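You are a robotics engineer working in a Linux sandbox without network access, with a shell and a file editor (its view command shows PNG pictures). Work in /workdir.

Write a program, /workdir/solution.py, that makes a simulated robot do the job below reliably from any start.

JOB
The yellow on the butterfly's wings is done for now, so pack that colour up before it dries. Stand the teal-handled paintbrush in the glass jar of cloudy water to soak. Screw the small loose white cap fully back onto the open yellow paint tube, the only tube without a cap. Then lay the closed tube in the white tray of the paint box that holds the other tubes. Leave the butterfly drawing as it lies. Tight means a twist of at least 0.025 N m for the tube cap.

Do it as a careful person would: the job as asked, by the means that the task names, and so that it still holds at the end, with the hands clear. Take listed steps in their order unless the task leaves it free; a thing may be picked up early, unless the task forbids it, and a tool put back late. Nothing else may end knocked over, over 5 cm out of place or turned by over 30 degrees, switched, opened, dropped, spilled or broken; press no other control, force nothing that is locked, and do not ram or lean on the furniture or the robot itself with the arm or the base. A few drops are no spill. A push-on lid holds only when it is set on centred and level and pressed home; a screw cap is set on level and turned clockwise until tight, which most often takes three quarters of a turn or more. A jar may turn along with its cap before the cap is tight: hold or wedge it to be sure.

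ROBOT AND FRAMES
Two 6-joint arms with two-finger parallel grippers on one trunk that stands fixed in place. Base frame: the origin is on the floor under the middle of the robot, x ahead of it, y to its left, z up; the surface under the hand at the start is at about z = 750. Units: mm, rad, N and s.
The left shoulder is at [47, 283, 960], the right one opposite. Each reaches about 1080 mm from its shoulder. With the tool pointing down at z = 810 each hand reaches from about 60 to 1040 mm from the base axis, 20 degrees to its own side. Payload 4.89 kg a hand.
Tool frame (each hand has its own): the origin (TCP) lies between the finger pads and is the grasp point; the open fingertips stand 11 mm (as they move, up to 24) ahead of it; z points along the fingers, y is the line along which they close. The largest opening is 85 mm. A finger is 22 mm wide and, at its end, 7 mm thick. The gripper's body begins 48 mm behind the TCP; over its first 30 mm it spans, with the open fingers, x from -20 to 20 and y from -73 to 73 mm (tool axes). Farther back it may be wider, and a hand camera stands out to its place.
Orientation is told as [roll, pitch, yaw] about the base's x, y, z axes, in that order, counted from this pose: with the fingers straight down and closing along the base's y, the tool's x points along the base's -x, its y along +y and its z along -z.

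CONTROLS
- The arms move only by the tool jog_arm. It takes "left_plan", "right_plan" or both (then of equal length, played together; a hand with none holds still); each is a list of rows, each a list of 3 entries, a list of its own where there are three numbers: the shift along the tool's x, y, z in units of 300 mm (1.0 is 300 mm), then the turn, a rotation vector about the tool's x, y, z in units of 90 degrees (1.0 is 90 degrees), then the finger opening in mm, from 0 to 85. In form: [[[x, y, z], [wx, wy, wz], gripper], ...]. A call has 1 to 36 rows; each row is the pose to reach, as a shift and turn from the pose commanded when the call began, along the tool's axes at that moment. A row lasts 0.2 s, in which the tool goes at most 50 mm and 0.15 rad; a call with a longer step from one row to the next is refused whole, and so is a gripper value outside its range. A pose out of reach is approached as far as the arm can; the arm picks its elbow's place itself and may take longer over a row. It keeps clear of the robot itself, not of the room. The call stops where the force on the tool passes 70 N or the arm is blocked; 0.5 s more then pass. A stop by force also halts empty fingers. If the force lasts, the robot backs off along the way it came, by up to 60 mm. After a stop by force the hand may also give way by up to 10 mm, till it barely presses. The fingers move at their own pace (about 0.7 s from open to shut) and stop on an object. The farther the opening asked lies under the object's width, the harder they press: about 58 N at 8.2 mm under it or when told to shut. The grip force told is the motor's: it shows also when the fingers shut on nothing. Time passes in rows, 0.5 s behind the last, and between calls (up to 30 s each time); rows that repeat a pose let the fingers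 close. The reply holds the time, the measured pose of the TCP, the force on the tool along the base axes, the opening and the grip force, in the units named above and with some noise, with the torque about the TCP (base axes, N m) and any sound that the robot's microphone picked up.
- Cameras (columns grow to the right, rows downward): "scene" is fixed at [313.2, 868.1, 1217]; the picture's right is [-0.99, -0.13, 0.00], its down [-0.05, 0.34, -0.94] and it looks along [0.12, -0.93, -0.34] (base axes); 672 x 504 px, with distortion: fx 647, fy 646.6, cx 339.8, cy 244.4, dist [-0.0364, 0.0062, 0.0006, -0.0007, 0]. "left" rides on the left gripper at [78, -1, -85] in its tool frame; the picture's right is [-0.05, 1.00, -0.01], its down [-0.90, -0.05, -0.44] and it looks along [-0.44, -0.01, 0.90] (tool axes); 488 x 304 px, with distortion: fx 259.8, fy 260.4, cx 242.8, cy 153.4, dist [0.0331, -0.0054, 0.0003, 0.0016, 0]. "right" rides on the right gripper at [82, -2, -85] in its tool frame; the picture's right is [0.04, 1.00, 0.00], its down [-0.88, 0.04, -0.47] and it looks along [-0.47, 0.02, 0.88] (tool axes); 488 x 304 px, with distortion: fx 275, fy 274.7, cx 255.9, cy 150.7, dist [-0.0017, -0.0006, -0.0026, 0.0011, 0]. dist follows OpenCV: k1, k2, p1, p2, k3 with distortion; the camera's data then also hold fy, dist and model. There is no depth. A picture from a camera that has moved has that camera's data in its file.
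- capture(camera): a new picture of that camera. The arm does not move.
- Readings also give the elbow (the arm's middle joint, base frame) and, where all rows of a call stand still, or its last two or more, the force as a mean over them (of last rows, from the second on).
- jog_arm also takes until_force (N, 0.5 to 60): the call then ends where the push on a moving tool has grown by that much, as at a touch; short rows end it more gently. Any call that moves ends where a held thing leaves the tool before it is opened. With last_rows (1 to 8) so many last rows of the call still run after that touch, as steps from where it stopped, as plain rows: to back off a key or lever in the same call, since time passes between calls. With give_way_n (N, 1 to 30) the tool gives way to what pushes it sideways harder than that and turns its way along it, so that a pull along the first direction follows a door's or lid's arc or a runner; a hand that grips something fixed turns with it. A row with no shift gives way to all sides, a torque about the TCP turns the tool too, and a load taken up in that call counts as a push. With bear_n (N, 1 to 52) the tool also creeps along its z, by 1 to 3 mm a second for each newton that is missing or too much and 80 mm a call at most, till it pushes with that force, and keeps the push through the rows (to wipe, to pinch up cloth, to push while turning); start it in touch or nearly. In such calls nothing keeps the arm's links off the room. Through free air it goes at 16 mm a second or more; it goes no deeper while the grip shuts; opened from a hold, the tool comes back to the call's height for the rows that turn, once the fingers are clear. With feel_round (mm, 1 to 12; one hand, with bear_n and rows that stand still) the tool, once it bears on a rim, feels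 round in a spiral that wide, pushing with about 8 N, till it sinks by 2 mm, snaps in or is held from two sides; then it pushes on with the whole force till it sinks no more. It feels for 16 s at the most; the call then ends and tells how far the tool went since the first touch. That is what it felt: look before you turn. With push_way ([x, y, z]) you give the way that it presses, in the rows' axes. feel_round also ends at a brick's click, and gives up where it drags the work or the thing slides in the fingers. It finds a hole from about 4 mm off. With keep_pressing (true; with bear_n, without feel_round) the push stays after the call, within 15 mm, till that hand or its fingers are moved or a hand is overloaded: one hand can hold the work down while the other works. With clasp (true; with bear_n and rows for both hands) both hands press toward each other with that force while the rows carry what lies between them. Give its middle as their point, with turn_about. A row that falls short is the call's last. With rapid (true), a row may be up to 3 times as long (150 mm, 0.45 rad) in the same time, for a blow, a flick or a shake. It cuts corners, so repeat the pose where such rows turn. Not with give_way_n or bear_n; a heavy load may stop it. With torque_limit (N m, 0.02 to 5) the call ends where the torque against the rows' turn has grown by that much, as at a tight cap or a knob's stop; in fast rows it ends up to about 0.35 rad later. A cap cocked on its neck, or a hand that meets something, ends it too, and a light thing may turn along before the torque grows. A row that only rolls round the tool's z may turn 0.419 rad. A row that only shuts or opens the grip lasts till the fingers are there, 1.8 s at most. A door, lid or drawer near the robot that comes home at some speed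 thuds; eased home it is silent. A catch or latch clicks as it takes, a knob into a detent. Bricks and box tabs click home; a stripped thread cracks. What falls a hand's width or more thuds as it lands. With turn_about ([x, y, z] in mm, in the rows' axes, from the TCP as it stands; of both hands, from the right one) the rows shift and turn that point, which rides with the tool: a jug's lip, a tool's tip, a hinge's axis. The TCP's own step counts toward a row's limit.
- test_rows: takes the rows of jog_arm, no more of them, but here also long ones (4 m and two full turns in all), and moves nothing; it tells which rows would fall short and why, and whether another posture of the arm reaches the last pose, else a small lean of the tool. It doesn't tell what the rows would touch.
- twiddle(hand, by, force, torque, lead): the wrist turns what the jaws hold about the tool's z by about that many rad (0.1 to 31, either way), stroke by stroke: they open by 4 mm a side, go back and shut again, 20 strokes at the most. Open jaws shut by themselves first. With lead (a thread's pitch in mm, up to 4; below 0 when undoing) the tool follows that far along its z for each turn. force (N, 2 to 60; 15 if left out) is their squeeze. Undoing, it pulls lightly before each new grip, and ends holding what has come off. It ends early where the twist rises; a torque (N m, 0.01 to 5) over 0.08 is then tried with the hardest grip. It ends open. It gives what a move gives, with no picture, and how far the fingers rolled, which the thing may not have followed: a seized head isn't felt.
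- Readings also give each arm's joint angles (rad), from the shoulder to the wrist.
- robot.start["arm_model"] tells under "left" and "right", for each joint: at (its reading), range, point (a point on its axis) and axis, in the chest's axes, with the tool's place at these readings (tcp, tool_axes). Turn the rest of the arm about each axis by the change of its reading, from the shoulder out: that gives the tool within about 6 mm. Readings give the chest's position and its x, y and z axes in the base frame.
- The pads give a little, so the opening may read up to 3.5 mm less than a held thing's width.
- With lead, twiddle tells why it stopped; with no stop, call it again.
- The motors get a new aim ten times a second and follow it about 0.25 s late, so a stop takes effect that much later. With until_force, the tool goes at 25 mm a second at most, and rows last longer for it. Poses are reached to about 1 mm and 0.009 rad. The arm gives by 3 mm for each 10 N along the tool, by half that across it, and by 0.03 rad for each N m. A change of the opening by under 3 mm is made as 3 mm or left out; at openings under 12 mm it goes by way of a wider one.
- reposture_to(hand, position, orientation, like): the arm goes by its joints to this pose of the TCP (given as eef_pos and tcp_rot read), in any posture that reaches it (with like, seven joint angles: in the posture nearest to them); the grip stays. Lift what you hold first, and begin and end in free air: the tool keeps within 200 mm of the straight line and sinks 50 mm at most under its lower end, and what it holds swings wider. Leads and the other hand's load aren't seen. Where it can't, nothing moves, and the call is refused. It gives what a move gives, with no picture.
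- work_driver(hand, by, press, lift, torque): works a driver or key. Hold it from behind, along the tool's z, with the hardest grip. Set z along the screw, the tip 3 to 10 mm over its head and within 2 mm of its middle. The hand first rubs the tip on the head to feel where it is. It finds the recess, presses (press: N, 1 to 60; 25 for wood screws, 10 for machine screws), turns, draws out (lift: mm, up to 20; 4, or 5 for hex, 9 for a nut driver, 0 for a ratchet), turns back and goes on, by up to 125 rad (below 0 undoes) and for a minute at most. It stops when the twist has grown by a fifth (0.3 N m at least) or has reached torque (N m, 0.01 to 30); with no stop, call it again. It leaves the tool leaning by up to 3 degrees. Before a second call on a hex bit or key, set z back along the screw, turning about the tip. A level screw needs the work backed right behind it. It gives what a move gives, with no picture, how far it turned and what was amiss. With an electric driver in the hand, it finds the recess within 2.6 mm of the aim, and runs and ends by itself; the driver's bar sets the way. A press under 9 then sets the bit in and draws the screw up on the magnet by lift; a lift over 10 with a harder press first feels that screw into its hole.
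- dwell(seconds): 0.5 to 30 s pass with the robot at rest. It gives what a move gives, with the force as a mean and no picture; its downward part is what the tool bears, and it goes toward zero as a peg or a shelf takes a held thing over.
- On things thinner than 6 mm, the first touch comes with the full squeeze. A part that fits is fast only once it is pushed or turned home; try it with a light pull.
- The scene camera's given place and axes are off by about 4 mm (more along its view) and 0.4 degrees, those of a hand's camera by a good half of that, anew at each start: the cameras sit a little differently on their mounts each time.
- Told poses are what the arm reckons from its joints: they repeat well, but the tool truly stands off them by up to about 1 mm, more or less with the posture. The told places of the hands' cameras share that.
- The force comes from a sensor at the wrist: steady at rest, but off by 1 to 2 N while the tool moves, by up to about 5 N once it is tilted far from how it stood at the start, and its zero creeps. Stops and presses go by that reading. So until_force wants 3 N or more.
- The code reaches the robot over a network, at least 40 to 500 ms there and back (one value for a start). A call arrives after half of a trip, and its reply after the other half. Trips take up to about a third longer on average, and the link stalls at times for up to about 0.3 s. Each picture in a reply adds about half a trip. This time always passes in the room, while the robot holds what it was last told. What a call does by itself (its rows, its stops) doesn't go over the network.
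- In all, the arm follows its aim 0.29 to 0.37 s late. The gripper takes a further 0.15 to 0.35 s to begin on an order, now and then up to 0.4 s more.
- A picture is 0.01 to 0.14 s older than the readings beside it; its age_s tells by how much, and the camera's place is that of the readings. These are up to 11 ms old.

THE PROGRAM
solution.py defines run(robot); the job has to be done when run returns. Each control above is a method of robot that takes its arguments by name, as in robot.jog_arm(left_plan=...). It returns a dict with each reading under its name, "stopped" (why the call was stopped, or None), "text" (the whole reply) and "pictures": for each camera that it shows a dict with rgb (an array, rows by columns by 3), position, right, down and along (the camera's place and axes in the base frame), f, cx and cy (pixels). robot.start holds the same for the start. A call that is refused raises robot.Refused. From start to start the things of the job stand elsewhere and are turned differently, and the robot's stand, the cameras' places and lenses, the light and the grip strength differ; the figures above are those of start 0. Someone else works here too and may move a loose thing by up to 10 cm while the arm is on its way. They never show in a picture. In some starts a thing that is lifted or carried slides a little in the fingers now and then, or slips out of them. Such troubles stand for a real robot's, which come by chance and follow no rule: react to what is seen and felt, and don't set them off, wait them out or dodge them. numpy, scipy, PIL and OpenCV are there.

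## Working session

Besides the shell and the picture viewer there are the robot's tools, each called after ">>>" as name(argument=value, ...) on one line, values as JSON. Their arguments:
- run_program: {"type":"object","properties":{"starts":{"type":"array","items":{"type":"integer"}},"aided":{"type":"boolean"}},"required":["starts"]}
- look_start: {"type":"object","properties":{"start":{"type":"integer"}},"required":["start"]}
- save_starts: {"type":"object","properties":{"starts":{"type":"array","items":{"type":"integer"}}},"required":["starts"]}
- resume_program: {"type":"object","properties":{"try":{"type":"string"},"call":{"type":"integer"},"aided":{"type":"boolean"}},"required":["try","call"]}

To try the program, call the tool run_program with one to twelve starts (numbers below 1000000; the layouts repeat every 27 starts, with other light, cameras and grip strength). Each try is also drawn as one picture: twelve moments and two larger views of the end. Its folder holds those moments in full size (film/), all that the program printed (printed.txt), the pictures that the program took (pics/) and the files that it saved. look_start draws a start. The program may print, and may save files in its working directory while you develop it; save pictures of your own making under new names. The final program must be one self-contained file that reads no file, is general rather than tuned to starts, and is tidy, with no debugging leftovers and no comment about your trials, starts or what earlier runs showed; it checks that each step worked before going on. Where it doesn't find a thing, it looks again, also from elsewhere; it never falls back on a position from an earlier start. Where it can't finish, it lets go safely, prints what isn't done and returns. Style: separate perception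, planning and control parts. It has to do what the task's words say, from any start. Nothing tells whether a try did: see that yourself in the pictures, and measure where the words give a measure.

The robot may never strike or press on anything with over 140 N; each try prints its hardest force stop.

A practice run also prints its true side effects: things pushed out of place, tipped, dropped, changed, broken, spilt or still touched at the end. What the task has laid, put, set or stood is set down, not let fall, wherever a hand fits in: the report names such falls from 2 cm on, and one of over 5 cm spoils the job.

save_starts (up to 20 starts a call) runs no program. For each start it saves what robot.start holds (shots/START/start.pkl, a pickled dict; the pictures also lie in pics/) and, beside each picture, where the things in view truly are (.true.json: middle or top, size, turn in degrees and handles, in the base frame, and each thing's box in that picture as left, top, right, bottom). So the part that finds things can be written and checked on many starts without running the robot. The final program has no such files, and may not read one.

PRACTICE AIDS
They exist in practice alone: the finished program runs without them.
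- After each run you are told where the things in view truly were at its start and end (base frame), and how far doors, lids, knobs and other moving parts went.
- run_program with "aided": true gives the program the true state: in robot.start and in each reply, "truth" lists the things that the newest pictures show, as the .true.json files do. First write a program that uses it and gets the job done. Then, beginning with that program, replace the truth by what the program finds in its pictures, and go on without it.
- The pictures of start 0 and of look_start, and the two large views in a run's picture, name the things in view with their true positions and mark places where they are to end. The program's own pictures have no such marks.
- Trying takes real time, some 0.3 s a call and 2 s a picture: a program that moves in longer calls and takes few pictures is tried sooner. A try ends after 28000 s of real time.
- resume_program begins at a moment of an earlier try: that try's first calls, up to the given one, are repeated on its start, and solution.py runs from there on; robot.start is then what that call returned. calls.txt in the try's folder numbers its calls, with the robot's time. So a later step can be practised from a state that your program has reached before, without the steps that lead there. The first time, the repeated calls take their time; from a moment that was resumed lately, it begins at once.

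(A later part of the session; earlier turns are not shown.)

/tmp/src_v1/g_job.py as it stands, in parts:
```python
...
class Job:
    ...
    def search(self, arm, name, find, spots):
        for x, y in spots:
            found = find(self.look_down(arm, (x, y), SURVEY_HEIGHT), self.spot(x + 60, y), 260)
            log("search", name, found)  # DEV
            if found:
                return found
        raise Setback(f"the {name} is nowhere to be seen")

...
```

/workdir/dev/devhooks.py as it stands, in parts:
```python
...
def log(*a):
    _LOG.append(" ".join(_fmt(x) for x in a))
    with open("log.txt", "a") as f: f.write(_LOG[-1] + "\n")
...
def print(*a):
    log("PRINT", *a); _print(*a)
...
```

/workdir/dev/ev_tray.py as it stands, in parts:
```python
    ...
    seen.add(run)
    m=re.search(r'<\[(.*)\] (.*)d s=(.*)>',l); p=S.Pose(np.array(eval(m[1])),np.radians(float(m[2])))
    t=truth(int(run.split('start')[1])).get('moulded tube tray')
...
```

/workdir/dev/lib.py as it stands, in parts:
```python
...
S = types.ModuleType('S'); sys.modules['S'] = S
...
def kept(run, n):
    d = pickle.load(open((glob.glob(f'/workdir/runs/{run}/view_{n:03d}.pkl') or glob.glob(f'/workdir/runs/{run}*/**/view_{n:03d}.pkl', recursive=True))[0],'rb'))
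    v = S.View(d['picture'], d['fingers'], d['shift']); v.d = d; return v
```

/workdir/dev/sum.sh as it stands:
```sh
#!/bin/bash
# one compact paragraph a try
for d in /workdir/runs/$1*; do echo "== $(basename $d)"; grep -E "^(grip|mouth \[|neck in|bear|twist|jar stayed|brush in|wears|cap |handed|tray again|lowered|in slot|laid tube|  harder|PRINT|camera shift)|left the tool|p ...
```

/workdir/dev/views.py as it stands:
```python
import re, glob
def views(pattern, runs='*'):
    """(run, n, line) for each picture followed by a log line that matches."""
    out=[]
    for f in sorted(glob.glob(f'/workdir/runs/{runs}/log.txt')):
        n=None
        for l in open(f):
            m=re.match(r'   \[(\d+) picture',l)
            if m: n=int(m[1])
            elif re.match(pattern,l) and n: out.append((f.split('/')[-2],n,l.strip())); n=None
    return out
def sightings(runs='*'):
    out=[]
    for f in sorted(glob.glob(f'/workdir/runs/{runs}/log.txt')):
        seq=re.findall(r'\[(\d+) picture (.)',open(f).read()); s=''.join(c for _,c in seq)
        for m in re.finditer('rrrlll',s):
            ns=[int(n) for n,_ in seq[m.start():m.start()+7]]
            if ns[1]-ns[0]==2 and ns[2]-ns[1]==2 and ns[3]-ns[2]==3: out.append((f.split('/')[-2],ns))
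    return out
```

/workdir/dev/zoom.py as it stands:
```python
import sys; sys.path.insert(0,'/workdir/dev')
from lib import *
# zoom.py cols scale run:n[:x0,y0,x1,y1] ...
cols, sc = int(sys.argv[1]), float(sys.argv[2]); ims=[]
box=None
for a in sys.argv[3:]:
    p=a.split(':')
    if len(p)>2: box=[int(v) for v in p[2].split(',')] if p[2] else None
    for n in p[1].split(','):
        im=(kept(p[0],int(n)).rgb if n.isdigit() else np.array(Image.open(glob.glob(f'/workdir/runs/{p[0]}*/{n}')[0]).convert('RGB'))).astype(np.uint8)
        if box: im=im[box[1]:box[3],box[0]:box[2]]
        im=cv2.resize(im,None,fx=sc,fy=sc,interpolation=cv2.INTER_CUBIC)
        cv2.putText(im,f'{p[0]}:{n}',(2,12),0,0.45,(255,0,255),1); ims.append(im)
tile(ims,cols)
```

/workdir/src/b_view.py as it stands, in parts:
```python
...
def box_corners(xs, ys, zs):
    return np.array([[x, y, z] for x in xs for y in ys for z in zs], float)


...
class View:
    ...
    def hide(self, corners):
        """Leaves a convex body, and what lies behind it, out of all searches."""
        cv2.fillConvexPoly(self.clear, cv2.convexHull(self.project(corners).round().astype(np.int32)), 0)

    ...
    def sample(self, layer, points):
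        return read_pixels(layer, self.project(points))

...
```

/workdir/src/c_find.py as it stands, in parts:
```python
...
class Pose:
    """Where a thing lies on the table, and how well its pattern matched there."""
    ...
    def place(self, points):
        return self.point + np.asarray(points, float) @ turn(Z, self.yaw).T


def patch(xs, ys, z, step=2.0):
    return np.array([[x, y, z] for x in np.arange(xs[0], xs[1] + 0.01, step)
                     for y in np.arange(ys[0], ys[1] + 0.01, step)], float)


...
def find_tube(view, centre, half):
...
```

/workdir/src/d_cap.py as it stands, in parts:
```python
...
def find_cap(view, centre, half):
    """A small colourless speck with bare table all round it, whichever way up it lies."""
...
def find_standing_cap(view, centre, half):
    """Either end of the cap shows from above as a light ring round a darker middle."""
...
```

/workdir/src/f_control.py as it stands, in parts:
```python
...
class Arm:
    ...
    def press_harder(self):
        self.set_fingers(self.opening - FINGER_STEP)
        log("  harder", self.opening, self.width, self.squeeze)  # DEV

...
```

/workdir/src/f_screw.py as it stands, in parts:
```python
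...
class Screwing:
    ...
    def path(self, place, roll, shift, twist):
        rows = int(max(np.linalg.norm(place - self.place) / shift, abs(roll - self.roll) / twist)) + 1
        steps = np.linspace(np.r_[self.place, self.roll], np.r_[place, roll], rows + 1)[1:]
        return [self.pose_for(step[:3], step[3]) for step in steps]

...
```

>>> run_program(starts=[3,9,11,14,15,16])

```text
start 3: the program ran to its end; ended at 401 s after 226 calls; force stops 0; side effects: none; picture: runs/025_start3/film.png
truly, at the start (base frame, mm): teal paintbrush middle [519.0, 318.0, 759.0], turned -172.0 degrees; water jar middle [411.0, 272.0, 801.0], turned -175.0 degrees; lemon yellow paint tube middle [481.0, 64.0, 760.0], turned -85.0 degrees; moulded tube tray middle [909.0, -207.0, 763.0], turned -86.0 degrees; butterfly drawing middle [814.0, 18.0, 756.0], its own corners [[659.0, 113.0, 757.0], [673.0, -97.0, 757.0], [969.0, -77.0, 757.0], [955.0, 133.0, 757.0]], 100% lying open; eraser middle [667.0, 275.0, 761.0], turned -72.0 degrees; colour test sheet middle [670.0, 408.0, 756.0], its own corners [[554.0, 462.0, 757.0], [580.0, 316.0, 757.0], [787.0, 354.0, 757.0], [760.0, 499.0, 757.0]], 100% lying open; sketching pencil middle [718.0, 221.0, 759.0], turned -91.0 degrees; tube cap middle [498.0, -47.0, 762.0], turned -47.0 degrees; paint-stained palette middle [707.0, -231.0, 764.0], turned -79.0 degrees; ruler middle [630.0, 617.0, 757.0], turned 6.0 degrees
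truly, at the end (base frame, mm): teal paintbrush middle [407.0, 294.0, 843.0], turned -166.0 degrees; water jar middle [411.0, 272.0, 801.0], turned -175.0 degrees; lemon yellow paint tube middle [947.0, -130.0, 765.0], turned 96.0 degrees; moulded tube tray middle [909.0, -206.0, 763.0], turned -86.0 degrees; butterfly drawing middle [814.0, 18.0, 756.0], its own corners [[659.0, 113.0, 757.0], [673.0, -97.0, 757.0], [969.0, -77.0, 757.0], [955.0, 133.0, 757.0]], 100% lying open; colour test sheet middle [670.0, 408.0, 756.0], its own corners [[554.0, 462.0, 757.0], [580.0, 316.0, 757.0], [787.0, 354.0, 757.0], [760.0, 499.0, 757.0]], 100% lying open; eraser middle [667.0, 275.0, 761.0], turned -72.0 degrees; mixing dish middle [726.0, -419.0, 766.0], turned -84.0 degrees; paint-stained palette middle [707.0, -231.0, 764.0], turned -79.0 degrees; ruler middle [630.0, 617.0, 757.0], turned 6.0 degrees; sketching pencil middle [718.0, 221.0, 759.0], turned -91.0 degrees; cotton rag middle [718.0, -555.0, 761.0], its own corners [[632.0, -519.0, 756.0], [641.0, -622.0, 776.0], [781.0, -554.0, 770.0], [792.0, -481.0, 757.0]], 53% lying open

start 9: the program ran to its end; ended at 831 s after 475 calls; force stops 0; side effects: none; picture: runs/025_start9/film.png
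truly, at the start (base frame, mm): teal paintbrush middle [526.0, 241.0, 744.0], turned -178.0 degrees; water jar middle [406.0, 258.0, 787.0], turned -24.0 degrees; lemon yellow paint tube middle [464.0, -6.0, 745.0], turned -90.0 degrees; moulded tube tray middle [858.0, -325.0, 748.0], turned -93.0 degrees; butterfly drawing middle [789.0, -91.0, 741.0], its own corners [[646.0, 21.0, 742.0], [636.0, -189.0, 742.0], [933.0, -202.0, 742.0], [942.0, 8.0, 742.0]], 100% lying open; paint-stained palette middle [656.0, -323.0, 749.0], turned -147.0 degrees; tube cap middle [779.0, -370.0, 750.0], turned 87.0 degrees; tube cap middle [780.0, -352.0, 750.0], turned 87.0 degrees; tube cap middle [779.0, -387.0, 750.0], turned 87.0 degrees; tube cap middle [782.0, -335.0, 750.0], turned 87.0 degrees; tube cap middle [782.0, -318.0, 750.0], turned 87.0 degrees; tube cap middle [783.0, -301.0, 750.0], turned 87.0 degrees; empty zinc white paint tube middle [816.0, -388.0, 750.0], turned 87.0 degrees; tube cap middle [783.0, -284.0, 750.0], turned 87.0 degrees; ivory black paint tube middle [816.0, -371.0, 750.0], turned 87.0 degrees; mauve paint tube middle [817.0, -354.0, 750.0], turned 87.0 degrees
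truly, at the end (base frame, mm): teal paintbrush middle [399.0, 280.0, 828.0], turned 142.0 degrees; water jar middle [406.0, 258.0, 787.0], turned -24.0 degrees; lemon yellow paint tube middle [905.0, -255.0, 750.0], turned 88.0 degrees; moulded tube tray middle [859.0, -325.0, 748.0], turned -93.0 degrees; butterfly drawing middle [789.0, -91.0, 741.0], its own corners [[646.0, 21.0, 742.0], [636.0, -189.0, 742.0], [933.0, -202.0, 742.0], [942.0, 8.0, 742.0]], 100% lying open; paint-stained palette middle [656.0, -323.0, 749.0], turned -147.0 degrees; colour test sheet middle [690.0, 313.0, 741.0], its own corners [[580.0, 379.0, 742.0], [590.0, 232.0, 742.0], [800.0, 246.0, 742.0], [790.0, 394.0, 742.0]], 100% lying open; eraser middle [592.0, 166.0, 746.0], turned -29.0 degrees; ruler middle [689.0, 472.0, 742.0], turned 3.0 degrees; mixing dish middle [729.0, -505.0, 751.0], turned -47.0 degrees; cotton rag middle [629.0, -649.0, 746.0], its own corners [[548.0, -604.0, 741.0], [545.0, -708.0, 761.0], [692.0, -656.0, 755.0], [711.0, -584.0, 742.0]], 53% lying open; tube cap middle [779.0, -386.0, 750.0], turned 88.0 degrees; tube cap middle [780.0, -352.0, 750.0], turned 87.0 degrees

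start 11: the program ran to its end; ended at 1166 s after 657 calls; force stops 0; side effects: none; picture: runs/025_start11/film.png
truly, at the start (base frame, mm): teal paintbrush middle [512.0, 305.0, 747.0], turned 6.0 degrees; water jar middle [377.0, 304.0, 790.0], turned 21.0 degrees; lemon yellow paint tube middle [476.0, 51.0, 748.0], turned -87.0 degrees; moulded tube tray middle [901.0, -226.0, 751.0], turned -87.0 degrees; butterfly drawing middle [809.0, 1.0, 744.0], its own corners [[655.0, 98.0, 745.0], [666.0, -112.0, 745.0], [963.0, -96.0, 745.0], [952.0, 114.0, 745.0]], 100% lying open; eraser middle [571.0, 246.0, 749.0], turned -19.0 degrees; tube cap middle [505.0, -41.0, 750.0], turned -139.0 degrees; colour test sheet middle [671.0, 393.0, 744.0], its own corners [[555.0, 448.0, 745.0], [580.0, 302.0, 745.0], [787.0, 337.0, 745.0], [762.0, 483.0, 745.0]], 100% lying open; sketching pencil middle [716.0, 206.0, 747.0], turned -91.0 degrees; paint-stained palette middle [713.0, -243.0, 752.0], turned -145.0 degrees
truly, at the end (base frame, mm): teal paintbrush middle [371.0, 326.0, 832.0], turned 103.0 degrees; water jar middle [377.0, 304.0, 790.0], turned 21.0 degrees; lemon yellow paint tube middle [447.0, -9.0, 748.0], turned 178.0 degrees; moulded tube tray middle [901.0, -226.0, 751.0], turned -87.0 degrees; butterfly drawing middle [809.0, 1.0, 744.0], its own corners [[655.0, 98.0, 745.0], [666.0, -112.0, 745.0], [963.0, -96.0, 745.0], [952.0, 114.0, 745.0]], 100% lying open; eraser middle [571.0, 246.0, 749.0], turned -19.0 degrees; colour test sheet middle [671.0, 393.0, 744.0], its own corners [[555.0, 448.0, 745.0], [580.0, 302.0, 745.0], [787.0, 337.0, 745.0], [762.0, 483.0, 745.0]], 100% lying open; mixing dish middle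 [692.0, -410.0, 754.0], turned -44.0 degrees; paint-stained palette middle [713.0, -243.0, 752.0], turned -145.0 degrees; cotton rag middle [704.0, -570.0, 749.0], its own corners [[620.0, -534.0, 744.0], [627.0, -637.0, 764.0], [768.0, -571.0, 758.0], [780.0, -497.0, 745.0]], 53% lying open; sketching pencil middle [716.0, 206.0, 747.0], turned -91.0 degrees
Setback: the tube is not in the fingers.
Setback: the tube is nowhere to be seen.
Setback: the tube is nowhere to be seen.
Setback: the tube is nowhere to be seen.
Setback: the tube is nowhere to be seen.
Setback: the tube is nowhere to be seen.
Setback: the tube is nowhere to be seen.
Setback: the tube is nowhere to be seen.
Not done: the tube is closed, but not in its tray.

start 14: the program ran to its end; ended at 452 s after 255 calls; force stops 0; side effects: none; picture: runs/025_start14/film.png
truly, at the start (base frame, mm): teal paintbrush middle [493.0, 229.0, 751.0], turned -2.0 degrees; water jar middle [330.0, 427.0, 793.0], turned 2.0 degrees; lemon yellow paint tube middle [425.0, -19.0, 752.0], turned -94.0 degrees; moulded tube tray middle [812.0, -346.0, 754.0], turned -94.0 degrees; butterfly drawing middle [749.0, -110.0, 748.0], its own corners [[608.0, 6.0, 748.0], [593.0, -204.0, 748.0], [889.0, -225.0, 748.0], [905.0, -16.0, 748.0]], 100% lying open; eraser middle [553.0, 167.0, 753.0], turned -98.0 degrees; colour test sheet middle [661.0, 296.0, 748.0], its own corners [[553.0, 366.0, 748.0], [559.0, 218.0, 748.0], [769.0, 227.0, 748.0], [763.0, 374.0, 748.0]], 100% lying open; tube cap middle [422.0, -119.0, 753.0], turned -97.0 degrees; paint-stained palette middle [621.0, -342.0, 756.0], turned -114.0 degrees; sketching pencil middle [682.0, 105.0, 751.0], turned -99.0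 degrees
truly, at the end (base frame, mm): teal paintbrush middle [325.0, 444.0, 835.0], turned 97.0 degrees; water jar middle [332.0, 422.0, 793.0], turned 2.0 degrees; lemon yellow paint tube middle [857.0, -277.0, 758.0], turned 85.0 degrees; moulded tube tray middle [812.0, -346.0, 754.0], turned -94.0 degrees; butterfly drawing middle [749.0, -110.0, 748.0], its own corners [[608.0, 6.0, 748.0], [593.0, -204.0, 748.0], [889.0, -225.0, 748.0], [905.0, -16.0, 748.0]], 100% lying open; paint-stained palette middle [621.0, -342.0, 756.0], turned -114.0 degrees; mixing dish middle [591.0, -512.0, 758.0], turned -66.0 degrees; colour test sheet middle [661.0, 296.0, 748.0], its own corners [[553.0, 366.0, 748.0], [559.0, 218.0, 748.0], [769.0, 227.0, 748.0], [763.0, 374.0, 748.0]], 100% lying open; eraser middle [553.0, 167.0, 753.0], turned -98.0 degrees; tube cap middle [731.0, -388.0, 757.0], turned 86.0 degrees; tube cap middle [731.0, -405.0, 757.0], turned 86.0 degrees; tube cap middle [733.0, -371.0, 757.0], turned 86.0 degrees; ruler middle [683.0, 531.0, 749.0], turned 2.0 degrees; tube cap middle [735.0, -354.0, 757.0], turned 86.0 degrees; tube cap middle [735.0, -337.0, 757.0], turned 86.0 degrees; tube cap middle [737.0, -320.0, 757.0], turned 86.0 degrees

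start 15: the program ran to its end; ended at 472 s after 247 calls; force stops 0; side effects: none; picture: runs/025_start15/film.png
truly, at the start (base frame, mm): teal paintbrush middle [549.0, 249.0, 755.0], turned -177.0 degrees; water jar middle [377.0, 291.0, 797.0], turned -140.0 degrees; lemon yellow paint tube middle [490.0, 0.0, 756.0], turned -88.0 degrees; moulded tube tray middle [892.0, -310.0, 758.0], turned -91.0 degrees; butterfly drawing middle [818.0, -77.0, 752.0], its own corners [[672.0, 32.0, 752.0], [667.0, -178.0, 752.0], [964.0, -185.0, 752.0], [968.0, 25.0, 752.0]], 100% lying open; paint-stained palette middle [689.0, -327.0, 760.0], turned -79.0 degrees; tube cap middle [817.0, -253.0, 760.0], turned 89.0 degrees; tube cap middle [816.0, -270.0, 760.0], turned 89.0 degrees; tube cap middle [818.0, -236.0, 760.0], turned 89.0 degrees; tube cap middle [816.0, -287.0, 760.0], turned 89.0 degrees; tube cap middle [815.0, -304.0, 760.0], turned 89.0 degrees; tube cap middle [816.0, -321.0, 760.0], turned 89.0 degrees; tube cap middle [495.0, -98.0, 757.0], turned -52.0 degrees; tube cap middle [815.0, -339.0, 760.0], turned 89.0 degrees; tube cap middle [814.0, -356.0, 760.0], turned 89.0 degrees; scarlet lake paint tube middle [853.0, -254.0, 760.0], turned 89.0 degrees
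truly, at the end (base frame, mm): teal paintbrush middle [371.0, 313.0, 839.0], turned 170.0 degrees; water jar middle [377.0, 291.0, 797.0], turned -140.0 degrees; lemon yellow paint tube middle [936.0, -239.0, 762.0], turned 91.0 degrees; moulded tube tray middle [892.0, -310.0, 758.0], turned -91.0 degrees; butterfly drawing middle [818.0, -77.0, 752.0], its own corners [[672.0, 32.0, 752.0], [667.0, -178.0, 752.0], [964.0, -185.0, 752.0], [968.0, 25.0, 752.0]], 100% lying open; paint-stained palette middle [689.0, -327.0, 760.0], turned -79.0 degrees; eraser middle [613.0, 179.0, 757.0], turned -104.0 degrees; mixing dish middle [682.0, -513.0, 762.0], turned -36.0 degrees; colour test sheet middle [710.0, 324.0, 752.0], its own corners [[598.0, 389.0, 752.0], [612.0, 241.0, 752.0], [821.0, 260.0, 752.0], [807.0, 408.0, 752.0]], 100% lying open; ruler middle [697.0, 495.0, 753.0], turned 4.0 degrees

start 16: the program ran to its end; ended at 498 s after 225 calls; force stops 0; side effects: none; picture: runs/025_start16/film.png
truly, at the start (base frame, mm): teal paintbrush middle [548.0, 199.0, 752.0], turned 176.0 degrees; water jar middle [377.0, 222.0, 794.0], turned 119.0 degrees; lemon yellow paint tube middle [462.0, -41.0, 753.0], turned -97.0 degrees; moulded tube tray middle [824.0, -397.0, 755.0], turned -98.0 degrees; butterfly drawing middle [778.0, -157.0, 749.0], its own corners [[645.0, -32.0, 749.0], [616.0, -240.0, 749.0], [910.0, -282.0, 749.0], [939.0, -74.0, 749.0]], 100% lying open; paint-stained palette middle [627.0, -391.0, 757.0], turned -60.0 degrees; colour test sheet middle [718.0, 254.0, 749.0], its own corners [[615.0, 331.0, 749.0], [611.0, 183.0, 749.0], [821.0, 177.0, 749.0], [825.0, 325.0, 749.0]], 100% lying open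; tube cap middle [755.0, -332.0, 758.0], turned 82.0 degrees; tube cap middle [759.0, -315.0, 758.0], turned 82.0 degrees; tube cap middle [753.0, -349.0, 758.0], turned 82.0 degrees; tube cap middle [751.0, -366.0, 758.0], turned 82.0 degrees; eraser middle [625.0, 142.0, 754.0], turned -120.0 degrees; tube cap middle [748.0, -383.0, 758.0], turned 82.0 degrees; tube cap middle [747.0, -400.0, 758.0], turned 82.0 degrees; tube cap middle [466.0, -153.0, 754.0], turned -45.0 degrees; tube cap middle [743.0, -417.0, 758.0], turned 82.0 degrees
truly, at the end (base frame, mm): teal paintbrush middle [371.0, 243.0, 836.0], turned 128.0 degrees; water jar middle [377.0, 222.0, 794.0], turned 119.0 degrees; lemon yellow paint tube middle [877.0, -331.0, 758.0], turned 85.0 degrees; moulded tube tray middle [824.0, -397.0, 755.0], turned -98.0 degrees; butterfly drawing middle [778.0, -157.0, 749.0], its own corners [[645.0, -32.0, 749.0], [616.0, -240.0, 749.0], [910.0, -282.0, 749.0], [939.0, -74.0, 749.0]], 100% lying open; paint-stained palette middle [627.0, -391.0, 757.0], turned -60.0 degrees; mixing dish middle [670.0, -560.0, 759.0], turned -113.0 degrees; tube cap middle [741.0, -433.0, 758.0], turned 82.0 degrees; tube cap middle [743.0, -417.0, 758.0], turned 82.0 degrees; tube cap middle [747.0, -400.0, 758.0], turned 82.0 degrees; tube cap middle [739.0, -451.0, 758.0], turned 82.0 degrees; tube cap middle [748.0, -383.0, 758.0], turned 82.0 degrees; eraser middle [625.0, 142.0, 754.0], turned -120.0 degrees; tube cap middle [751.0, -366.0, 758.0], turned 82.0 degrees; tube cap middle [753.0, -349.0, 758.0], turned 82.0 degrees; colour test sheet middle [718.0, 254.0, 749.0], its own corners [[615.0, 331.0, 749.0], [611.0, 183.0, 749.0], [821.0, 177.0, 749.0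], [825.0, 325.0, 749.0]], 100% lying open
```

```bash
cd /workdir; dev/sum.sh 025 | cut -c1-1000
```

```text
== 025_start11
brush 6.7/58.6;wears cap 0.00;cap upright s=0.00;tube 15.5/4.5;cap 10.4/35.8;m[0.04, 0.06, 0.4];n[-18.75, -0.56, 16.47];b1.0;b1.2;b1.5;b1.3;b1.4;b1.5;b1.5;b1.6;b1.6;b1.3;b1.6;b1.8;b1.9;b2.0;b2.1;b1.8;b2.0;b2.1;m[0.03, -0.05, 0.42];n[-17.55, -0.56, 21.95];[365 t=632.1] heard: thud row 4 (right hand): LEFT| w 10.40 14.40 f 35.20 0.10;harder 11.30 11.10 0.00;PRINT Setback: the tube is not in the fingers.;wears cap 0.00;cap upright s=0.00;tube 15.5/4.5;cap 10.4/35.1;m[0.26, -0.01, 0.57];n[-18.74, 0.91, 16.72];b0.1;b3.2;b3.6;harder 11.30 14.40 19.20;T-0.056@4.37;T0.056@4.42;T0.075@4.47;PRINT Setback: the tube is nowhere to be seen.;PRINT Setback: the tube is nowhere to be seen.;PRINT Setback: the tube is nowhere to be seen.;PRINT Setback: the tube is nowhere to be seen.;PRINT Setback: the tube is nowhere to be seen.;PRINT Setback: the tube is nowhere to be seen.;PRINT Setback: the tube is nowhere to be seen.;PRINT Not done: the tube is closed, but not in its tray.;
== 025_start14
brush 6.4/22.4;wears cap 0.12;cap upright s=0.00;tube 16.1/4.9;cap 10.3/43.3;m[4.44, -0.18, -0.71];n[-25.52, 0.49, 16.53];b8.6;b9.0;b9.2;harder 11.70 14.70 16.90;harder 8.40 14.00 38.30;T0.007@3.58;T0.060@3.63;T0.078@3.68;tube 16.3/4.5;lowered [-0.06, 0.5, -0.05] 16.30 4.60 [0.3, 0.5, 1.3] 0.00;laid tube s=0.78;in slot 6.53 1.27 0.03;
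== 025_start15
brush 6.8/37.0;wears cap 0.00;cap upright s=0.00;[68 t=121.7] row 1 (right hand): LEFT| w 85.20 16.00 f 0.10 3.30;harder 11.40 15.20 17.20;tube 15.2/17.2;cap 10.4/22.1;m[0.31, -0.02, 0.32];n[-19.53, -1.88, 16.09];b0.5;b0.6;b3.1;harder 8.10 14.40 38.00;T0.001@5.49;T0.103@5.54;[220 t=423.1] row 1 (right hand): LEFT| w 22.40 16.40 f 0.00 4.30;[223 t=429.3] row 1 (right hand): LEFT| w 22.40 24.40 f 0.10 0.30;[224 t=432.2] row 6 (right hand): LEFT| w 22.40 16.00 f 0.00 6.50;[225 t=434.1] row 6 (right hand): LEFT| w 22.40 18.00 f 0.00 1.80;harder 11.40 15.20 18.60;tube 15.2/18.6;lowered [-0.17, 0.22, -0.15] 15.20 17.50 [-0.2, 0.3, -0.8] 0.00;laid tube s=0.86;in slot 2.10 0.45 0.02;
== 025_start16
brush 6.8/63.8;wears cap 0.14;cap upright s=0.00;tube 15.5/5.6;cap 10.5/38.7;m[0.36, 0.04, -0.72];n[-18.69, -0.67, 17.68];b1.7;b2.0;b2.2;harder 10.90 14.30 21.40;T0.092@3.63;tube 15.5/4.7;lowered [0.25, 0.36, 0.45] 15.50 4.30 [-0.6, 0.5, 0.1] 0.00;laid tube s=0.89;in slot 0.86 1.13 0.05;
== 025_start3
brush 6.5/89.6;wears cap 0.03;cap upright s=0.00;tube 15.6/4.7;cap 10.4/46.0;m[-0.13, 0.09, -0.31];n[-19.02, 0.8, 17.4];b2.7;b3.5;b3.7;harder 11.50 14.30 19.50;T0.043@3.57;T0.113@3.62;tube 15.6/5.2;lowered [-0.37, -0.08, -0.26] 15.60 4.50 [-0.1, 0.3, -0.3] 0.07;laid tube s=0.52;in slot 0.49 3.63 -0.03;
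== 025_start9
brush 6.6/36.1;wears cap 0.04;cap upright s=0.00;harder 11.80 15.60 10.60;tube 15.6/10.6;cap 10.5/21.3;m[0.24, -0.05, -0.26];n[-18.86, 0.34, 15.66];b-0.4;b-0.2;b-0.1;b-0.2;b-0.1;b-0.1;b-0.2;b-0.1;b-0.1;b-0.3;b-0.2;b-0.3;b-0.3;b-0.2;b-0.2;b-0.0;b-0.0;b0.0;m[1.89, 0.16, 0.04];n[-18.84, 0.66, 16.9];b2.6;b2.5;b2.5;harder 8.50 15.20 21.00;T-0.027@3.61;T0.057@3.66;T0.040@3.71;T0.031@3.76;T0.023@3.81;T0.030@3.86;T0.025@3.91;T0.054@3.96;T-0.003@4.04;T0.098@4.10;harder 11.80 15.60 9.60;tube 15.6/9.6;lowered [-0.01, -0.4, -0.55] 15.60 10.50 [-0.1, 0.2, -1.1] 0.00;laid tube s=0.77;in slot 3.15 0.93 0.01;
```

```bash
cd /workdir
grep -v -E "squeeze|as much as|^turn|^pull|picture" runs/025_start14/log.txt | cut -c1-150 | head -52
```

```text
survey jar <[330.0, 424.0, 750.0] 0.0d s=0.88>
close jar <[330.0, 426.0, 750.0] 0.0d s=0.92>
survey brush <[495.2, 231.9, 750.0] 89.0d s=0.58>
close brush <[494.4, 232.7, 750.0] 88.7d s=0.72>
again brush <[493.8, 238.0, 750.0] 88.6d s=1.00>
touch True 747.75 750.00
grip brush 2.80 6.40 22.40 [0.0, 0.2, 0.2]
jar <[332.0, 428.0, 747.8] 0.0d s=0.80>
jar stayed 1.00
inserted [-0.93, -1.38, 3.17] 6.40 23.10
brush in jar 1.00
survey tube <[421.5, -19.2, 747.8] -3.7d s=0.87>
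close tube <[421.7, -18.4, 747.8] -4.3d s=1.12>
wears cap 0.12
again tube <[427.7, -20.7, 747.8] -2.3d s=0.95>
again tube <[421.8, -18.3, 747.8] -4.3d s=1.12>
camera shift [-3.46, 0.02, 0.0]
survey cap <[422.0, -119.4, 747.8] 0.0d s=2.98>
close cap <[419.3, -118.1, 747.8] 0.0d s=2.85>
ring [0.21, 0.29, 0.39, 0.29]
broad 0.35
cap upright <[421.7, -118.7, 747.8] 0.0d s=0.00>
again tube <[424.9, -18.3, 747.8] 355.8d s=1.11>
touch True 747.83 747.75
grip tube 15.00 16.10 4.90 [0.0, -0.3, 0.6]
again cap <[417.0, -121.7, 747.8] 0.0d s=0.35>
again cap <[418.9, -122.5, 747.8] 0.0d s=0.08>
camera shift [0.81, 0.77, 0.0]
again cap <[424.4, -122.1, 747.8] 0.0d s=0.39>
touch True 747.53 747.83
grip cap 6.00 10.30 43.30 [-0.2, 0.1, -0.4]
neck dot [245.23, 214.99] 79.04
neck dot [249.38, 212.13] 78.30
neck dot [252.36, 215.14] 60.28
neck dot [248.31, 217.94] 55.99
neck [-0.74, 4.06, 5.48] [0.06, -0.0, -0.0] [0.24, -0.04, -0.03, 0.11, 0.08, -0.37, -0.3, 0.29]
mouth dot [175.26, 216.0] 0.94
mouth dot [189.17, 213.69] 1.08
mouth dot [178.45, 211.2] 1.02
mouth [4.44, -0.18, -0.71] [-0.43, 0.12, -0.23] [0.1, 0.73, -0.26, -0.17, 0.17, -0.5]
neck off [0.74, 1.14, -6.73]
neck in hand [-25.52, 0.49, 16.53]
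bear [0.0, 0.0, 9.6] [0.0, -0.2, 8.6] RF [0.9, 0.8, 1.3] T 8 16.10 3.40 9.90 42.20
bear [0.0, 0.0, 9.9] [0.2, -0.0, 9.0] RF [2.1, 0.6, 2.9] T 4 16.10 3.00 9.90 41.60
bear [0.0, 0.0, 9.8] [0.2, 0.2, 9.2] RF [1.7, 1.5, 2.5] T -9 16.10 3.10 9.90 41.80
  harder 11.70 14.70 16.90
  harder 8.40 14.00 38.30
firm [0.0, 0.0, 10.6] [0.3, -0.1, 10.6] RF [1.7, 0.6, 0.5] T -31 14.00 38.30 9.90 42.50
regrip [0.0, 0.0, 11.3] [0.2, 0.3, 11.1] RF [0.8, 0.0, 0.3] T -4 14.00 37.30 10.30 24.30
   [196 t=356.5] stopped in row 18 (left hand): the torque grew by the amount asked; the commanded pose is now the measured one | w 10.30 14.00 f 24.3
twist 0.007 at 3.58 [0.0, 0.0, 11.9] [-0.1, -0.0, 11.4] RF [0.3, -0.2, -0.1] T -4 14.00 37.00 10.30 24.30
twist 0.060 at 3.63 [0.0, 0.0, 11.9] [-0.2, -0.0, 11.3] RF [0.0, 0.6, 0.0] T 45 14.00 37.40 10.30 23.80
```

```bash
cd /workdir && python3 -c "
import sys; sys.path.insert(0,'dev')
from views import *
print(views('again cap','025_start14')); print(sightings('025_start9'), sightings('025_start11'))"; for s in 9 11; do grep -E "^(neck|mouth|camera|bear)" runs/025_start$s/log.txt | cut -c1-130 | awk '/^bear/{n++; if(n%3!=1)next} {print}' | head -22; done
```

```text
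[('025_start14', 71, 'again cap <[417.0, -121.7, 747.8] 0.0d s=0.35>'), ('025_start14', 73, 'again cap <[418.9, -122.5, 747.8] 0.0d s=0.08>'), ('025_start14', 75, 'again cap <[424.4, -122.1, 747.8] 0.0d s=0.39>')]
[('025_start9', [91, 93, 95, 98, 100, 102, 104]), ('025_start9', [302, 304, 306, 309, 311, 313, 315])] [('025_start11', [91, 93, 95, 98, 100, 102, 104]), ('025_start11', [329, 331, 333, 336, 338, 340, 342]), ('025_start11', [438, 440, 442, 445, 447, 449, 451])]
camera shift [-1.73, 0.63, 0.0]
camera shift [1.28, 0.46, 0.0]
neck dot [252.92, 201.45] 111.74
neck dot [250.36, 200.14] 73.68
neck dot [251.81, 197.71] 95.42
neck dot [255.17, 198.91] 98.62
neck [-0.76, -0.65, 0.06] [0.01, 0.01, 0.01] [0.12, -0.05, 0.0, -0.01, -0.06, -0.13, -0.06, 0.2]
mouth dot [164.32, 186.76] 1.18
mouth dot [165.21, 187.06] 1.26
mouth dot [164.04, 186.66] 1.18
mouth [0.24, -0.05, -0.26] [0.03, 0.0, -0.04] [0.0, 0.08, -0.03, -0.03, 0.03, -0.05]
neck off [0.76, -0.61, 0.24]
neck in hand [-18.86, 0.34, 15.66]
bear [0.0, 0.0, 0.6] [0.0, 0.6, -0.4] RF [-0.2, -0.2, 2.0] T 8 15.60 10.00 10.10 19.80
bear [0.6, 0.0, 0.4] [0.3, -0.0, -0.2] RF [-0.2, 0.1, 1.4] T 17 15.60 9.80 10.10 20.00
bear [0.2, 0.6, 0.6] [0.1, 0.6, -0.2] RF [-0.3, -0.1, 3.3] T 31 15.60 10.60 10.10 19.50
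bear [-0.5, 0.4, 0.6] [-0.4, 0.6, -0.3] RF [0.1, 0.1, 1.9] T -4 15.60 10.40 10.10 19.90
bear [-0.5, -0.4, 0.5] [-0.2, 0.4, -0.3] RF [-0.2, -0.1, 2.2] T 22 15.60 10.10 10.10 19.70
bear [0.2, -0.6, 0.5] [0.0, -0.8, -0.0] RF [-0.1, 0.2, 3.0] T 17 15.60 9.90 10.10 19.90
neck dot [249.7, 202.17] 98.49
neck dot [252.58, 198.64] 69.94
neck dot [255.2, 200.34] 92.25
camera shift [-1.1, -2.12, 0.0]
camera shift [-1.74, -0.32, 0.0]
neck dot [233.6, 177.31] 113.38
neck dot [233.29, 177.38] 72.48
neck dot [232.32, 177.81] 78.05
neck dot [232.22, 176.91] 88.88
neck [-0.15, 0.34, -0.37] [0.07, 0.07, 0.01] [0.03, 0.17, 0.01, 0.19, 0.31, -0.25, -0.35, -0.11]
mouth dot [189.56, 186.31] 1.36
mouth dot [190.11, 187.19] 1.31
mouth dot [189.97, 187.33] 1.40
mouth [0.04, 0.06, 0.4] [0.4, -0.11, 0.11] [-0.0, -0.0, -0.0, 0.0, -0.0, 0.0]
neck off [0.15, 0.48, 0.18]
neck in hand [-18.75, -0.56, 16.47]
bear [0.0, 0.0, 1.8] [0.9, 0.2, 1.0] RF [0.0, 0.1, 2.1] T 26 15.50 4.20 10.40 35.40
bear [0.6, 0.0, 2.6] [0.4, -0.4, 1.3] RF [0.3, 0.1, 2.8] T 17 15.50 4.70 10.40 36.10
bear [0.2, 0.6, 2.0] [0.4, 0.0, 1.5] RF [-0.2, 0.3, 3.2] T 13 15.50 4.20 10.40 35.40
bear [-0.5, 0.4, 2.0] [-1.1, 0.3, 1.3] RF [-0.6, -0.1, 1.5] T 0 15.50 4.00 10.40 35.40
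bear [-0.5, -0.4, 2.6] [-0.4, -0.4, 1.9] RF [0.2, -0.6, 2.1] T 8 15.50 3.70 10.40 35.50
bear [0.2, -0.6, 2.6] [-0.4, -1.0, 1.8] RF [0.0, -0.0, 2.8] T 4 15.50 4.10 10.40 35.60
neck dot [226.46, 169.52] 103.71
neck dot [240.57, 170.3] 112.91
neck dot [239.02, 183.03] 71.25
```

```bash
cd /workdir && grep -o "\[[0-9]* picture right" runs/025_start9/log.txt | awk '{printf "%s ",$1}'; echo; grep -o "\[[0-9]* picture right" runs/025_start11/log.txt | awk '{printf "%s ",$1}'
```

```text
[35 [37 [38 [40 [42 [44 [46 [48 [50 [52 [54 [56 [91 [93 [95 [125 [156 [187 [220 [251 [282 [302 [304 [306 [344 [429 [436 [438 [440 [442 [444 [445 [447 [463 [467 [471 
[32 [34 [35 [37 [39 [41 [43 [45 [47 [49 [51 [53 [91 [93 [95 [129 [168 [203 [238 [272 [309 [329 [331 [333 [379 [381 [382 [384 [386 [388 [390 [392 [394 [396 [398 [400 [438 [440 [442 [472 [536 [543 [545 [547 [549 [551 [553 [559 [561 [563 [565 [567 [569 [575 [577 [579 [581 [583 [585 [591 [593 [595 [597 [599 [601 [607 [609 [611 [613 [615 [617 [623 [625 [627 [629 [631 [633 [639 [641 [643 [645 [647 [649 
```

```bash
cd /workdir && python3 dev/zoom.py 4 2.2 025_start9:91,125,282,302:140,110,310,260 025_start9:344 025_start11:91,129,309 025_start11:329,472 025_start14:73:170,100,340,250 025_start11:543:160,20,330,170
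```

```text
(no output)
```

View /tmp/a.png

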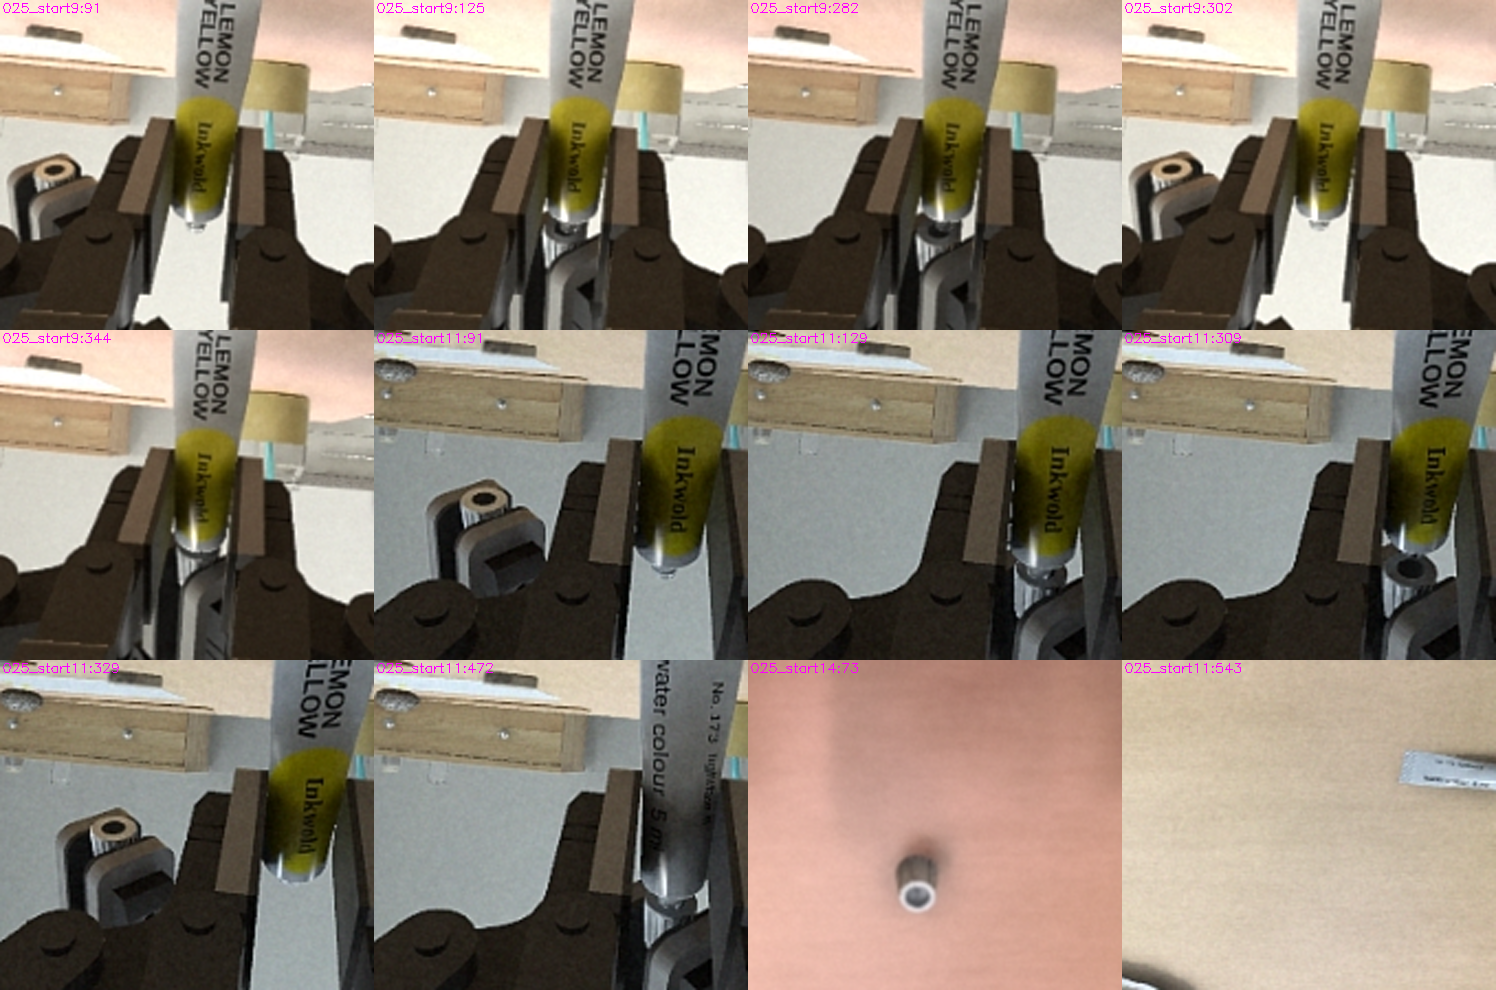

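```bash
cd /workdir && cat > dev/pecks.py <<'EOF'
import re,glob,sys
for f in sorted(glob.glob(f'/workdir/runs/{sys.argv[1]}/log.txt')):
    t=open(f).read()
    for part in t.split('neck in hand')[1:]:
        b=re.findall(r'^bear \[[^]]*\] (\[[^]]*\])',part,re.M)
        if len(b)<3: continue
        b=[eval(x) for x in b]
        print(f.split('/')[-2][1:].replace('_start','/'), b[0][:2], 'FAIL' if len(b)>3 or 'firm' not in part else 'rim>in' if b[2][2]-b[0][2]>1.8 else 'in', end='; ')
EOF
python3 dev/pecks.py '02*'; echo; awk '$1>=105 && $1<=128' runs/025_start11/trace.txt | awk '{print $1,$5,$6,$7}' | tr '\n' ' '; echo;  awk '$1>=105 && $1<=124' runs/025_start9/trace.txt | awk '{print $1,$5,$6,$7}' | tr '\n' ' '
```

```text
20/2 [-0.2, 0.5] FAIL; 20/4 [-0.2, 0.6] in; 20/5 [-0.3, 0.4] in; 20/7 [-0.5, -0.7] in; 21/1 [-0.2, -0.3] in; 21/10 [-0.1, -0.6] rim>in; 21/11 [0.1, -0.1] in; 21/12 [0.2, -0.2] in; 21/13 [0.4, -0.0] FAIL; 21/3 [0.6, 0.4] in; 21/8 [-0.5, -0.4] in; 21/9 [0.2, 0.4] FAIL; 21/9 [-0.3, -0.0] in; 25/11 [0.9, 0.2] FAIL; 25/11 [-0.1, 0.5] rim>in; 25/14 [0.0, -0.2] in; 25/15 [-0.3, 0.6] rim>in; 25/16 [0.6, 0.0] in; 25/3 [-0.2, -0.3] in; 25/9 [0.0, 0.6] FAIL; 25/9 [0.2, -0.1] in; 
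105 [450.3, -100.6, 860.6] 106 [450.3, -100.5, 860.6] 107 [451.8, -100.5, 861.8] 108 [451.8, -100.6, 860.6] 109 [450.7, -99.4, 860.4] 110 [450.7, -99.5, 860.4] 111 [450.7, -101.4, 858.5] 112 [450.7, -101.4, 858.5] 113 [450.7, -101.4, 858.5] 114 [450.7, -101.4, 858.6] 115 [450.7, -101.3, 857.3] 116 [450.7, -101.3, 857.3] 117 [450.7, -101.3, 857.3] 118 [450.7, -101.3, 857.3] 119 [450.6, -102.5, 856.3] 120 [450.6, -102.5, 856.3] 121 [450.6, -102.5, 856.3] 122 [450.5, -102.5, 856.3] 123 [450.2, -102.2, 855.4] 124 [450.2, -102.2, 855.4] 125 [450.2, -102.2, 855.4] 126 [450.2, -102.2, 855.4] 127 [450.4, -103.2, 855.1] 128 [450.4, -103.2, 855.1] 
105 [451.3, -100.4, 856.6] 106 [450.6, -101.7, 856.6] 107 [450.9, -102.6, 857.6] 108 [450.8, -102.8, 856.5] 109 [450.5, -101.6, 857.6] 110 [450.4, -101.7, 857.6] 111 [450.9, -102.7, 855.7] 112 [450.9, -102.7, 855.7] 113 [450.8, -103.6, 854.6] 114 [450.8, -103.6, 854.6] 115 [450.8, -103.6, 854.6] 116 [450.8, -103.6, 854.6] 117 [451.1, -103.6, 853.5] 118 [451.1, -103.6, 853.5] 119 [451.1, -103.6, 853.5] 120 [451.1, -103.6, 853.5] 121 [451.0, -104.3, 852.6] 122 [451.0, -104.3, 852.6] 123 [451.1, -104.0, 852.1] 124 [451.0, -104.0, 852.2] 
```

```bash
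cd /workdir && for d in runs/025*; do echo "$(basename $d) $(awk '/^grip tube/{printf "|| "} /squeeze/{printf "%s>%s/%s ", $2+0,$3+0,$4+0}' $d/log.txt)"; done; python3 -c "
import sys; sys.path.insert(0,'dev')
from views import *
print(views('close tube','025_start15'))"; cat > /tmp/t.py <<'EOF'
import sys; sys.path.insert(0,'/workdir/dev')
from lib import *; from views import *
from S import *
v=kept('025_start14',73); c=np.array([421.7,-118.7,747.8])
r=find_cap(v,c,130); print(r, find_standing_cap(v,c,130))
old=S.refine_pattern
def spy(*a):
    r=old(*a); print('  ',r); return r
S.refine_pattern=spy
for n in (543,545):
    print(n, find_tube(kept('025_start11',n),np.array([480,-60,744.]),260))
EOF
python3 /tmp/t.py; grep -A3 "543 pic" runs/025_start11/log.txt
```

```text
025_start11 15.2>15.9/2.2 14.6>15.9/3.6 14.6>15.5/4.5 || 15.2>16.3/1.9 15>15.9/3.3 14.6>15.5/4.5 || 
025_start14 15.2>16.3/3.5 15>16.1/4.9 || 15.2>16.3/4.5 || 
025_start15 15.2>16/3.3 14.7>16/3.7 14.7>16/3.5 || 15.2>16/3.1 14.7>16/4.1 14.7>16/3.3 || 
025_start16 15.2>16.1/2.9 14.8>15.5/4 14.2>15.5/4.4 14.2>15.5/5.6 || 15.2>16.1/2.9 14.8>15.5/4.7 || 
025_start3 15.2>16.1/2.7 14.8>15.6/4.7 || 15.2>16.1/2.8 14.8>15.6/5.2 || 
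025_start9 15.2>16.4/2.3 15.1>16.4/3.5 || 15.2>16.4/2.5 15.1>16.4/2.9 || 
[('025_start15', 37, 'close tube <[488.2, -0.2, 752.0] 1.1d s=1.26>'), ('025_start15', 199, 'close tube <[490.6, -2.0, 751.9] 184.2d s=1.15>')]
Pose(point=array([ 421.36, -119.26,  747.8 ]), yaw=np.float64(0.0), score=np.float64(2.7936482429504395)) Pose(point=array([ 418.9 , -122.39,  747.8 ]), yaw=0.0, score=0.07182596623897552)
   Pose(point=array([446.79,  -6.46, 744.  ]), yaw=np.float64(1.5321527407689948), score=np.float64(0.9852845668792725))
   Pose(point=array([447.04,  -9.37, 744.  ]), yaw=np.float64(1.5390834897943435), score=np.float64(0.5969335436820984))
   Pose(point=array([448.12, -15.17, 744.  ]), yaw=np.float64(4.7363937430315275), score=np.float64(0.4005177915096283))
543 None
   Pose(point=array([446.74,  -7.45, 744.  ]), yaw=np.float64(1.5248075215411958), score=np.float64(0.9810643196105957))
   Pose(point=array([447.71,   1.52, 744.  ]), yaw=np.float64(1.5423059332659852), score=np.float64(0.5130255222320557))
   Pose(point=array([448.15, -14.47, 744.  ]), yaw=np.float64(4.692469354311449), score=np.float64(0.36361274123191833))
545 None
   [543 picture right]
survey tube None
   [545 picture right]
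survey tube None
```

```bash
cd /workdir && grep -o "\[[0-9]* picture ." runs/025_start15/log.txt | awk '{printf "%s%s ",$1,$3}' | cut -c100-; python3 dev/zoom.py 3 1.5 025_start15:199:110,40,400,280 025_start15:201,102
```

```text
r [56r [80l [82l [84l [99r [101r [103r [106l [108l [110l [112l [135r [190r [197r [199r [201r [203r [205r [206r [208r [233r [239r [243r Traceback (most recent call last):
  File "/workdir/dev/zoom.py", line 10, in <module>
    im=(kept(p[0],int(n)).rgb if n.isdigit() else np.array(Image.open(glob.glob(f'/workdir/runs/{p[0]}*/{n}')[0]).convert('RGB'))).astype(np.uint8)
        ~~~~^^^^^^^^^^^^^
  File "/workdir/dev/lib.py", line 38, in kept
    d = pickle.load(open((glob.glob(f'/workdir/runs/{run}/view_{n:03d}.pkl') or glob.glob(f'/workdir/runs/{run}*/**/view_{n:03d}.pkl', recursive=True))[0],'rb'))
                         ~~~~~~~~~~~~~~~~~~~~~~~~~~~~~~~~~~~~~~~~~~~~~~~~~~~~~~~~~~~~~~~~~~~~~~~~~~~~~~~~~~~~~~~~~~~~~~~~~~~~~~~~~~~~~~~~~~~~~~~~~~~~~~^^^
IndexError: list index out of range
```

```bash
cd /workdir && python3 dev/zoom.py 3 1.3 025_start15:199:110,20,400,290 025_start15:197,106
```

```text
(no output)
```

View /tmp/a.png

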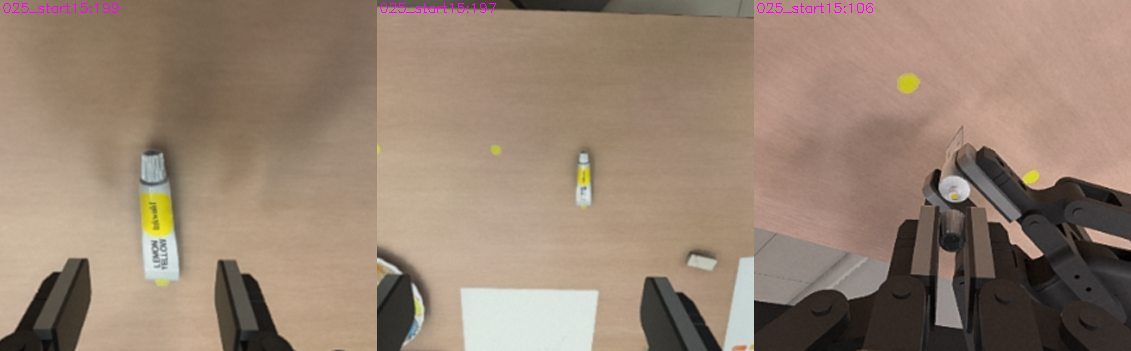

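```bash
cd /workdir && cat > dev/drips.py <<'EOF'
import sys; sys.path.insert(0,'/workdir/dev')
from lib import *; from views import *
# yellow area (mm2) on the table near the work places, in the last tube survey of each try
last={}
for run,n,l in views(r'survey tube <',sys.argv[1]): last[run]=(n,l)
for run,(n,l) in last.items():
    m=re.search(r'<\[(.*)\] (.*)d s=(.*)>',l); p=S.Pose(np.array(eval(m[1])),np.radians(float(m[2])))
    v=kept(run,n); v.hide(p.place(S.box_corners((-12,32),(-11,11),(0,14))))
    P=S.patch((380,515),(-260,100),p.point[2],1)
    g=re.search(r'grip tube \S+ \S+ (\S+)',open(f'/workdir/runs/{run}/log.txt').read())
    print(run[1:].replace('_start','/'),g and g[1],'N',int((v.sample(v.yellow*v.clear,P)>0.4).sum()),end='; ')
EOF
python3 dev/drips.py '02[015]*'
```

```text
Traceback (most recent call last):
  File "/workdir/dev/drips.py", line 11, in <module>
    print(run[1:].replace('_start','/'),g and g[1],'N',int((v.sample(v.yellow*v.clear,P)>0.4).sum()),end='; ')
                                                            ~~~~~~~~^^^^^^^^^^^^^^^^^^^^
  File "src", line 157, in sample
  File "src", line 102, in read_pixels
cv2.error: OpenCV(4.12.0) /io/opencv/modules/imgproc/src/imgwarp.cpp:1713: error: (-215:Assertion failed) dst.cols < SHRT_MAX && dst.rows < SHRT_MAX && src.cols < SHRT_MAX && src.rows < SHRT_MAX in function 'remap'
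```

```bash
cd /workdir && sed -i 's/p.point\[2\],1)/p.point[2],2)/; s/int((v.sample/4*int((v.sample/' dev/drips.py; python3 dev/drips.py '02[015]*'
```

```text
20/2 5.70 N 0; 20/4 10.70 N 0; 20/5 4.60 N 0; 20/7 10.40 N 0; 21/1 4.90 N 320; 21/10 4.20 N 0; 21/11 11.60 N 0; 21/12 3.20 N 0; 21/13 3.60 N 0; 21/3 5.20 N 0; 21/8 4.60 N 0; 21/9 3.80 N 96; 25/11 4.50 N 0; 25/14 4.90 N 0; 25/15 17.20 N 120; 25/16 5.60 N 0; 25/3 4.70 N 0; 25/9 10.60 N 0; 
```

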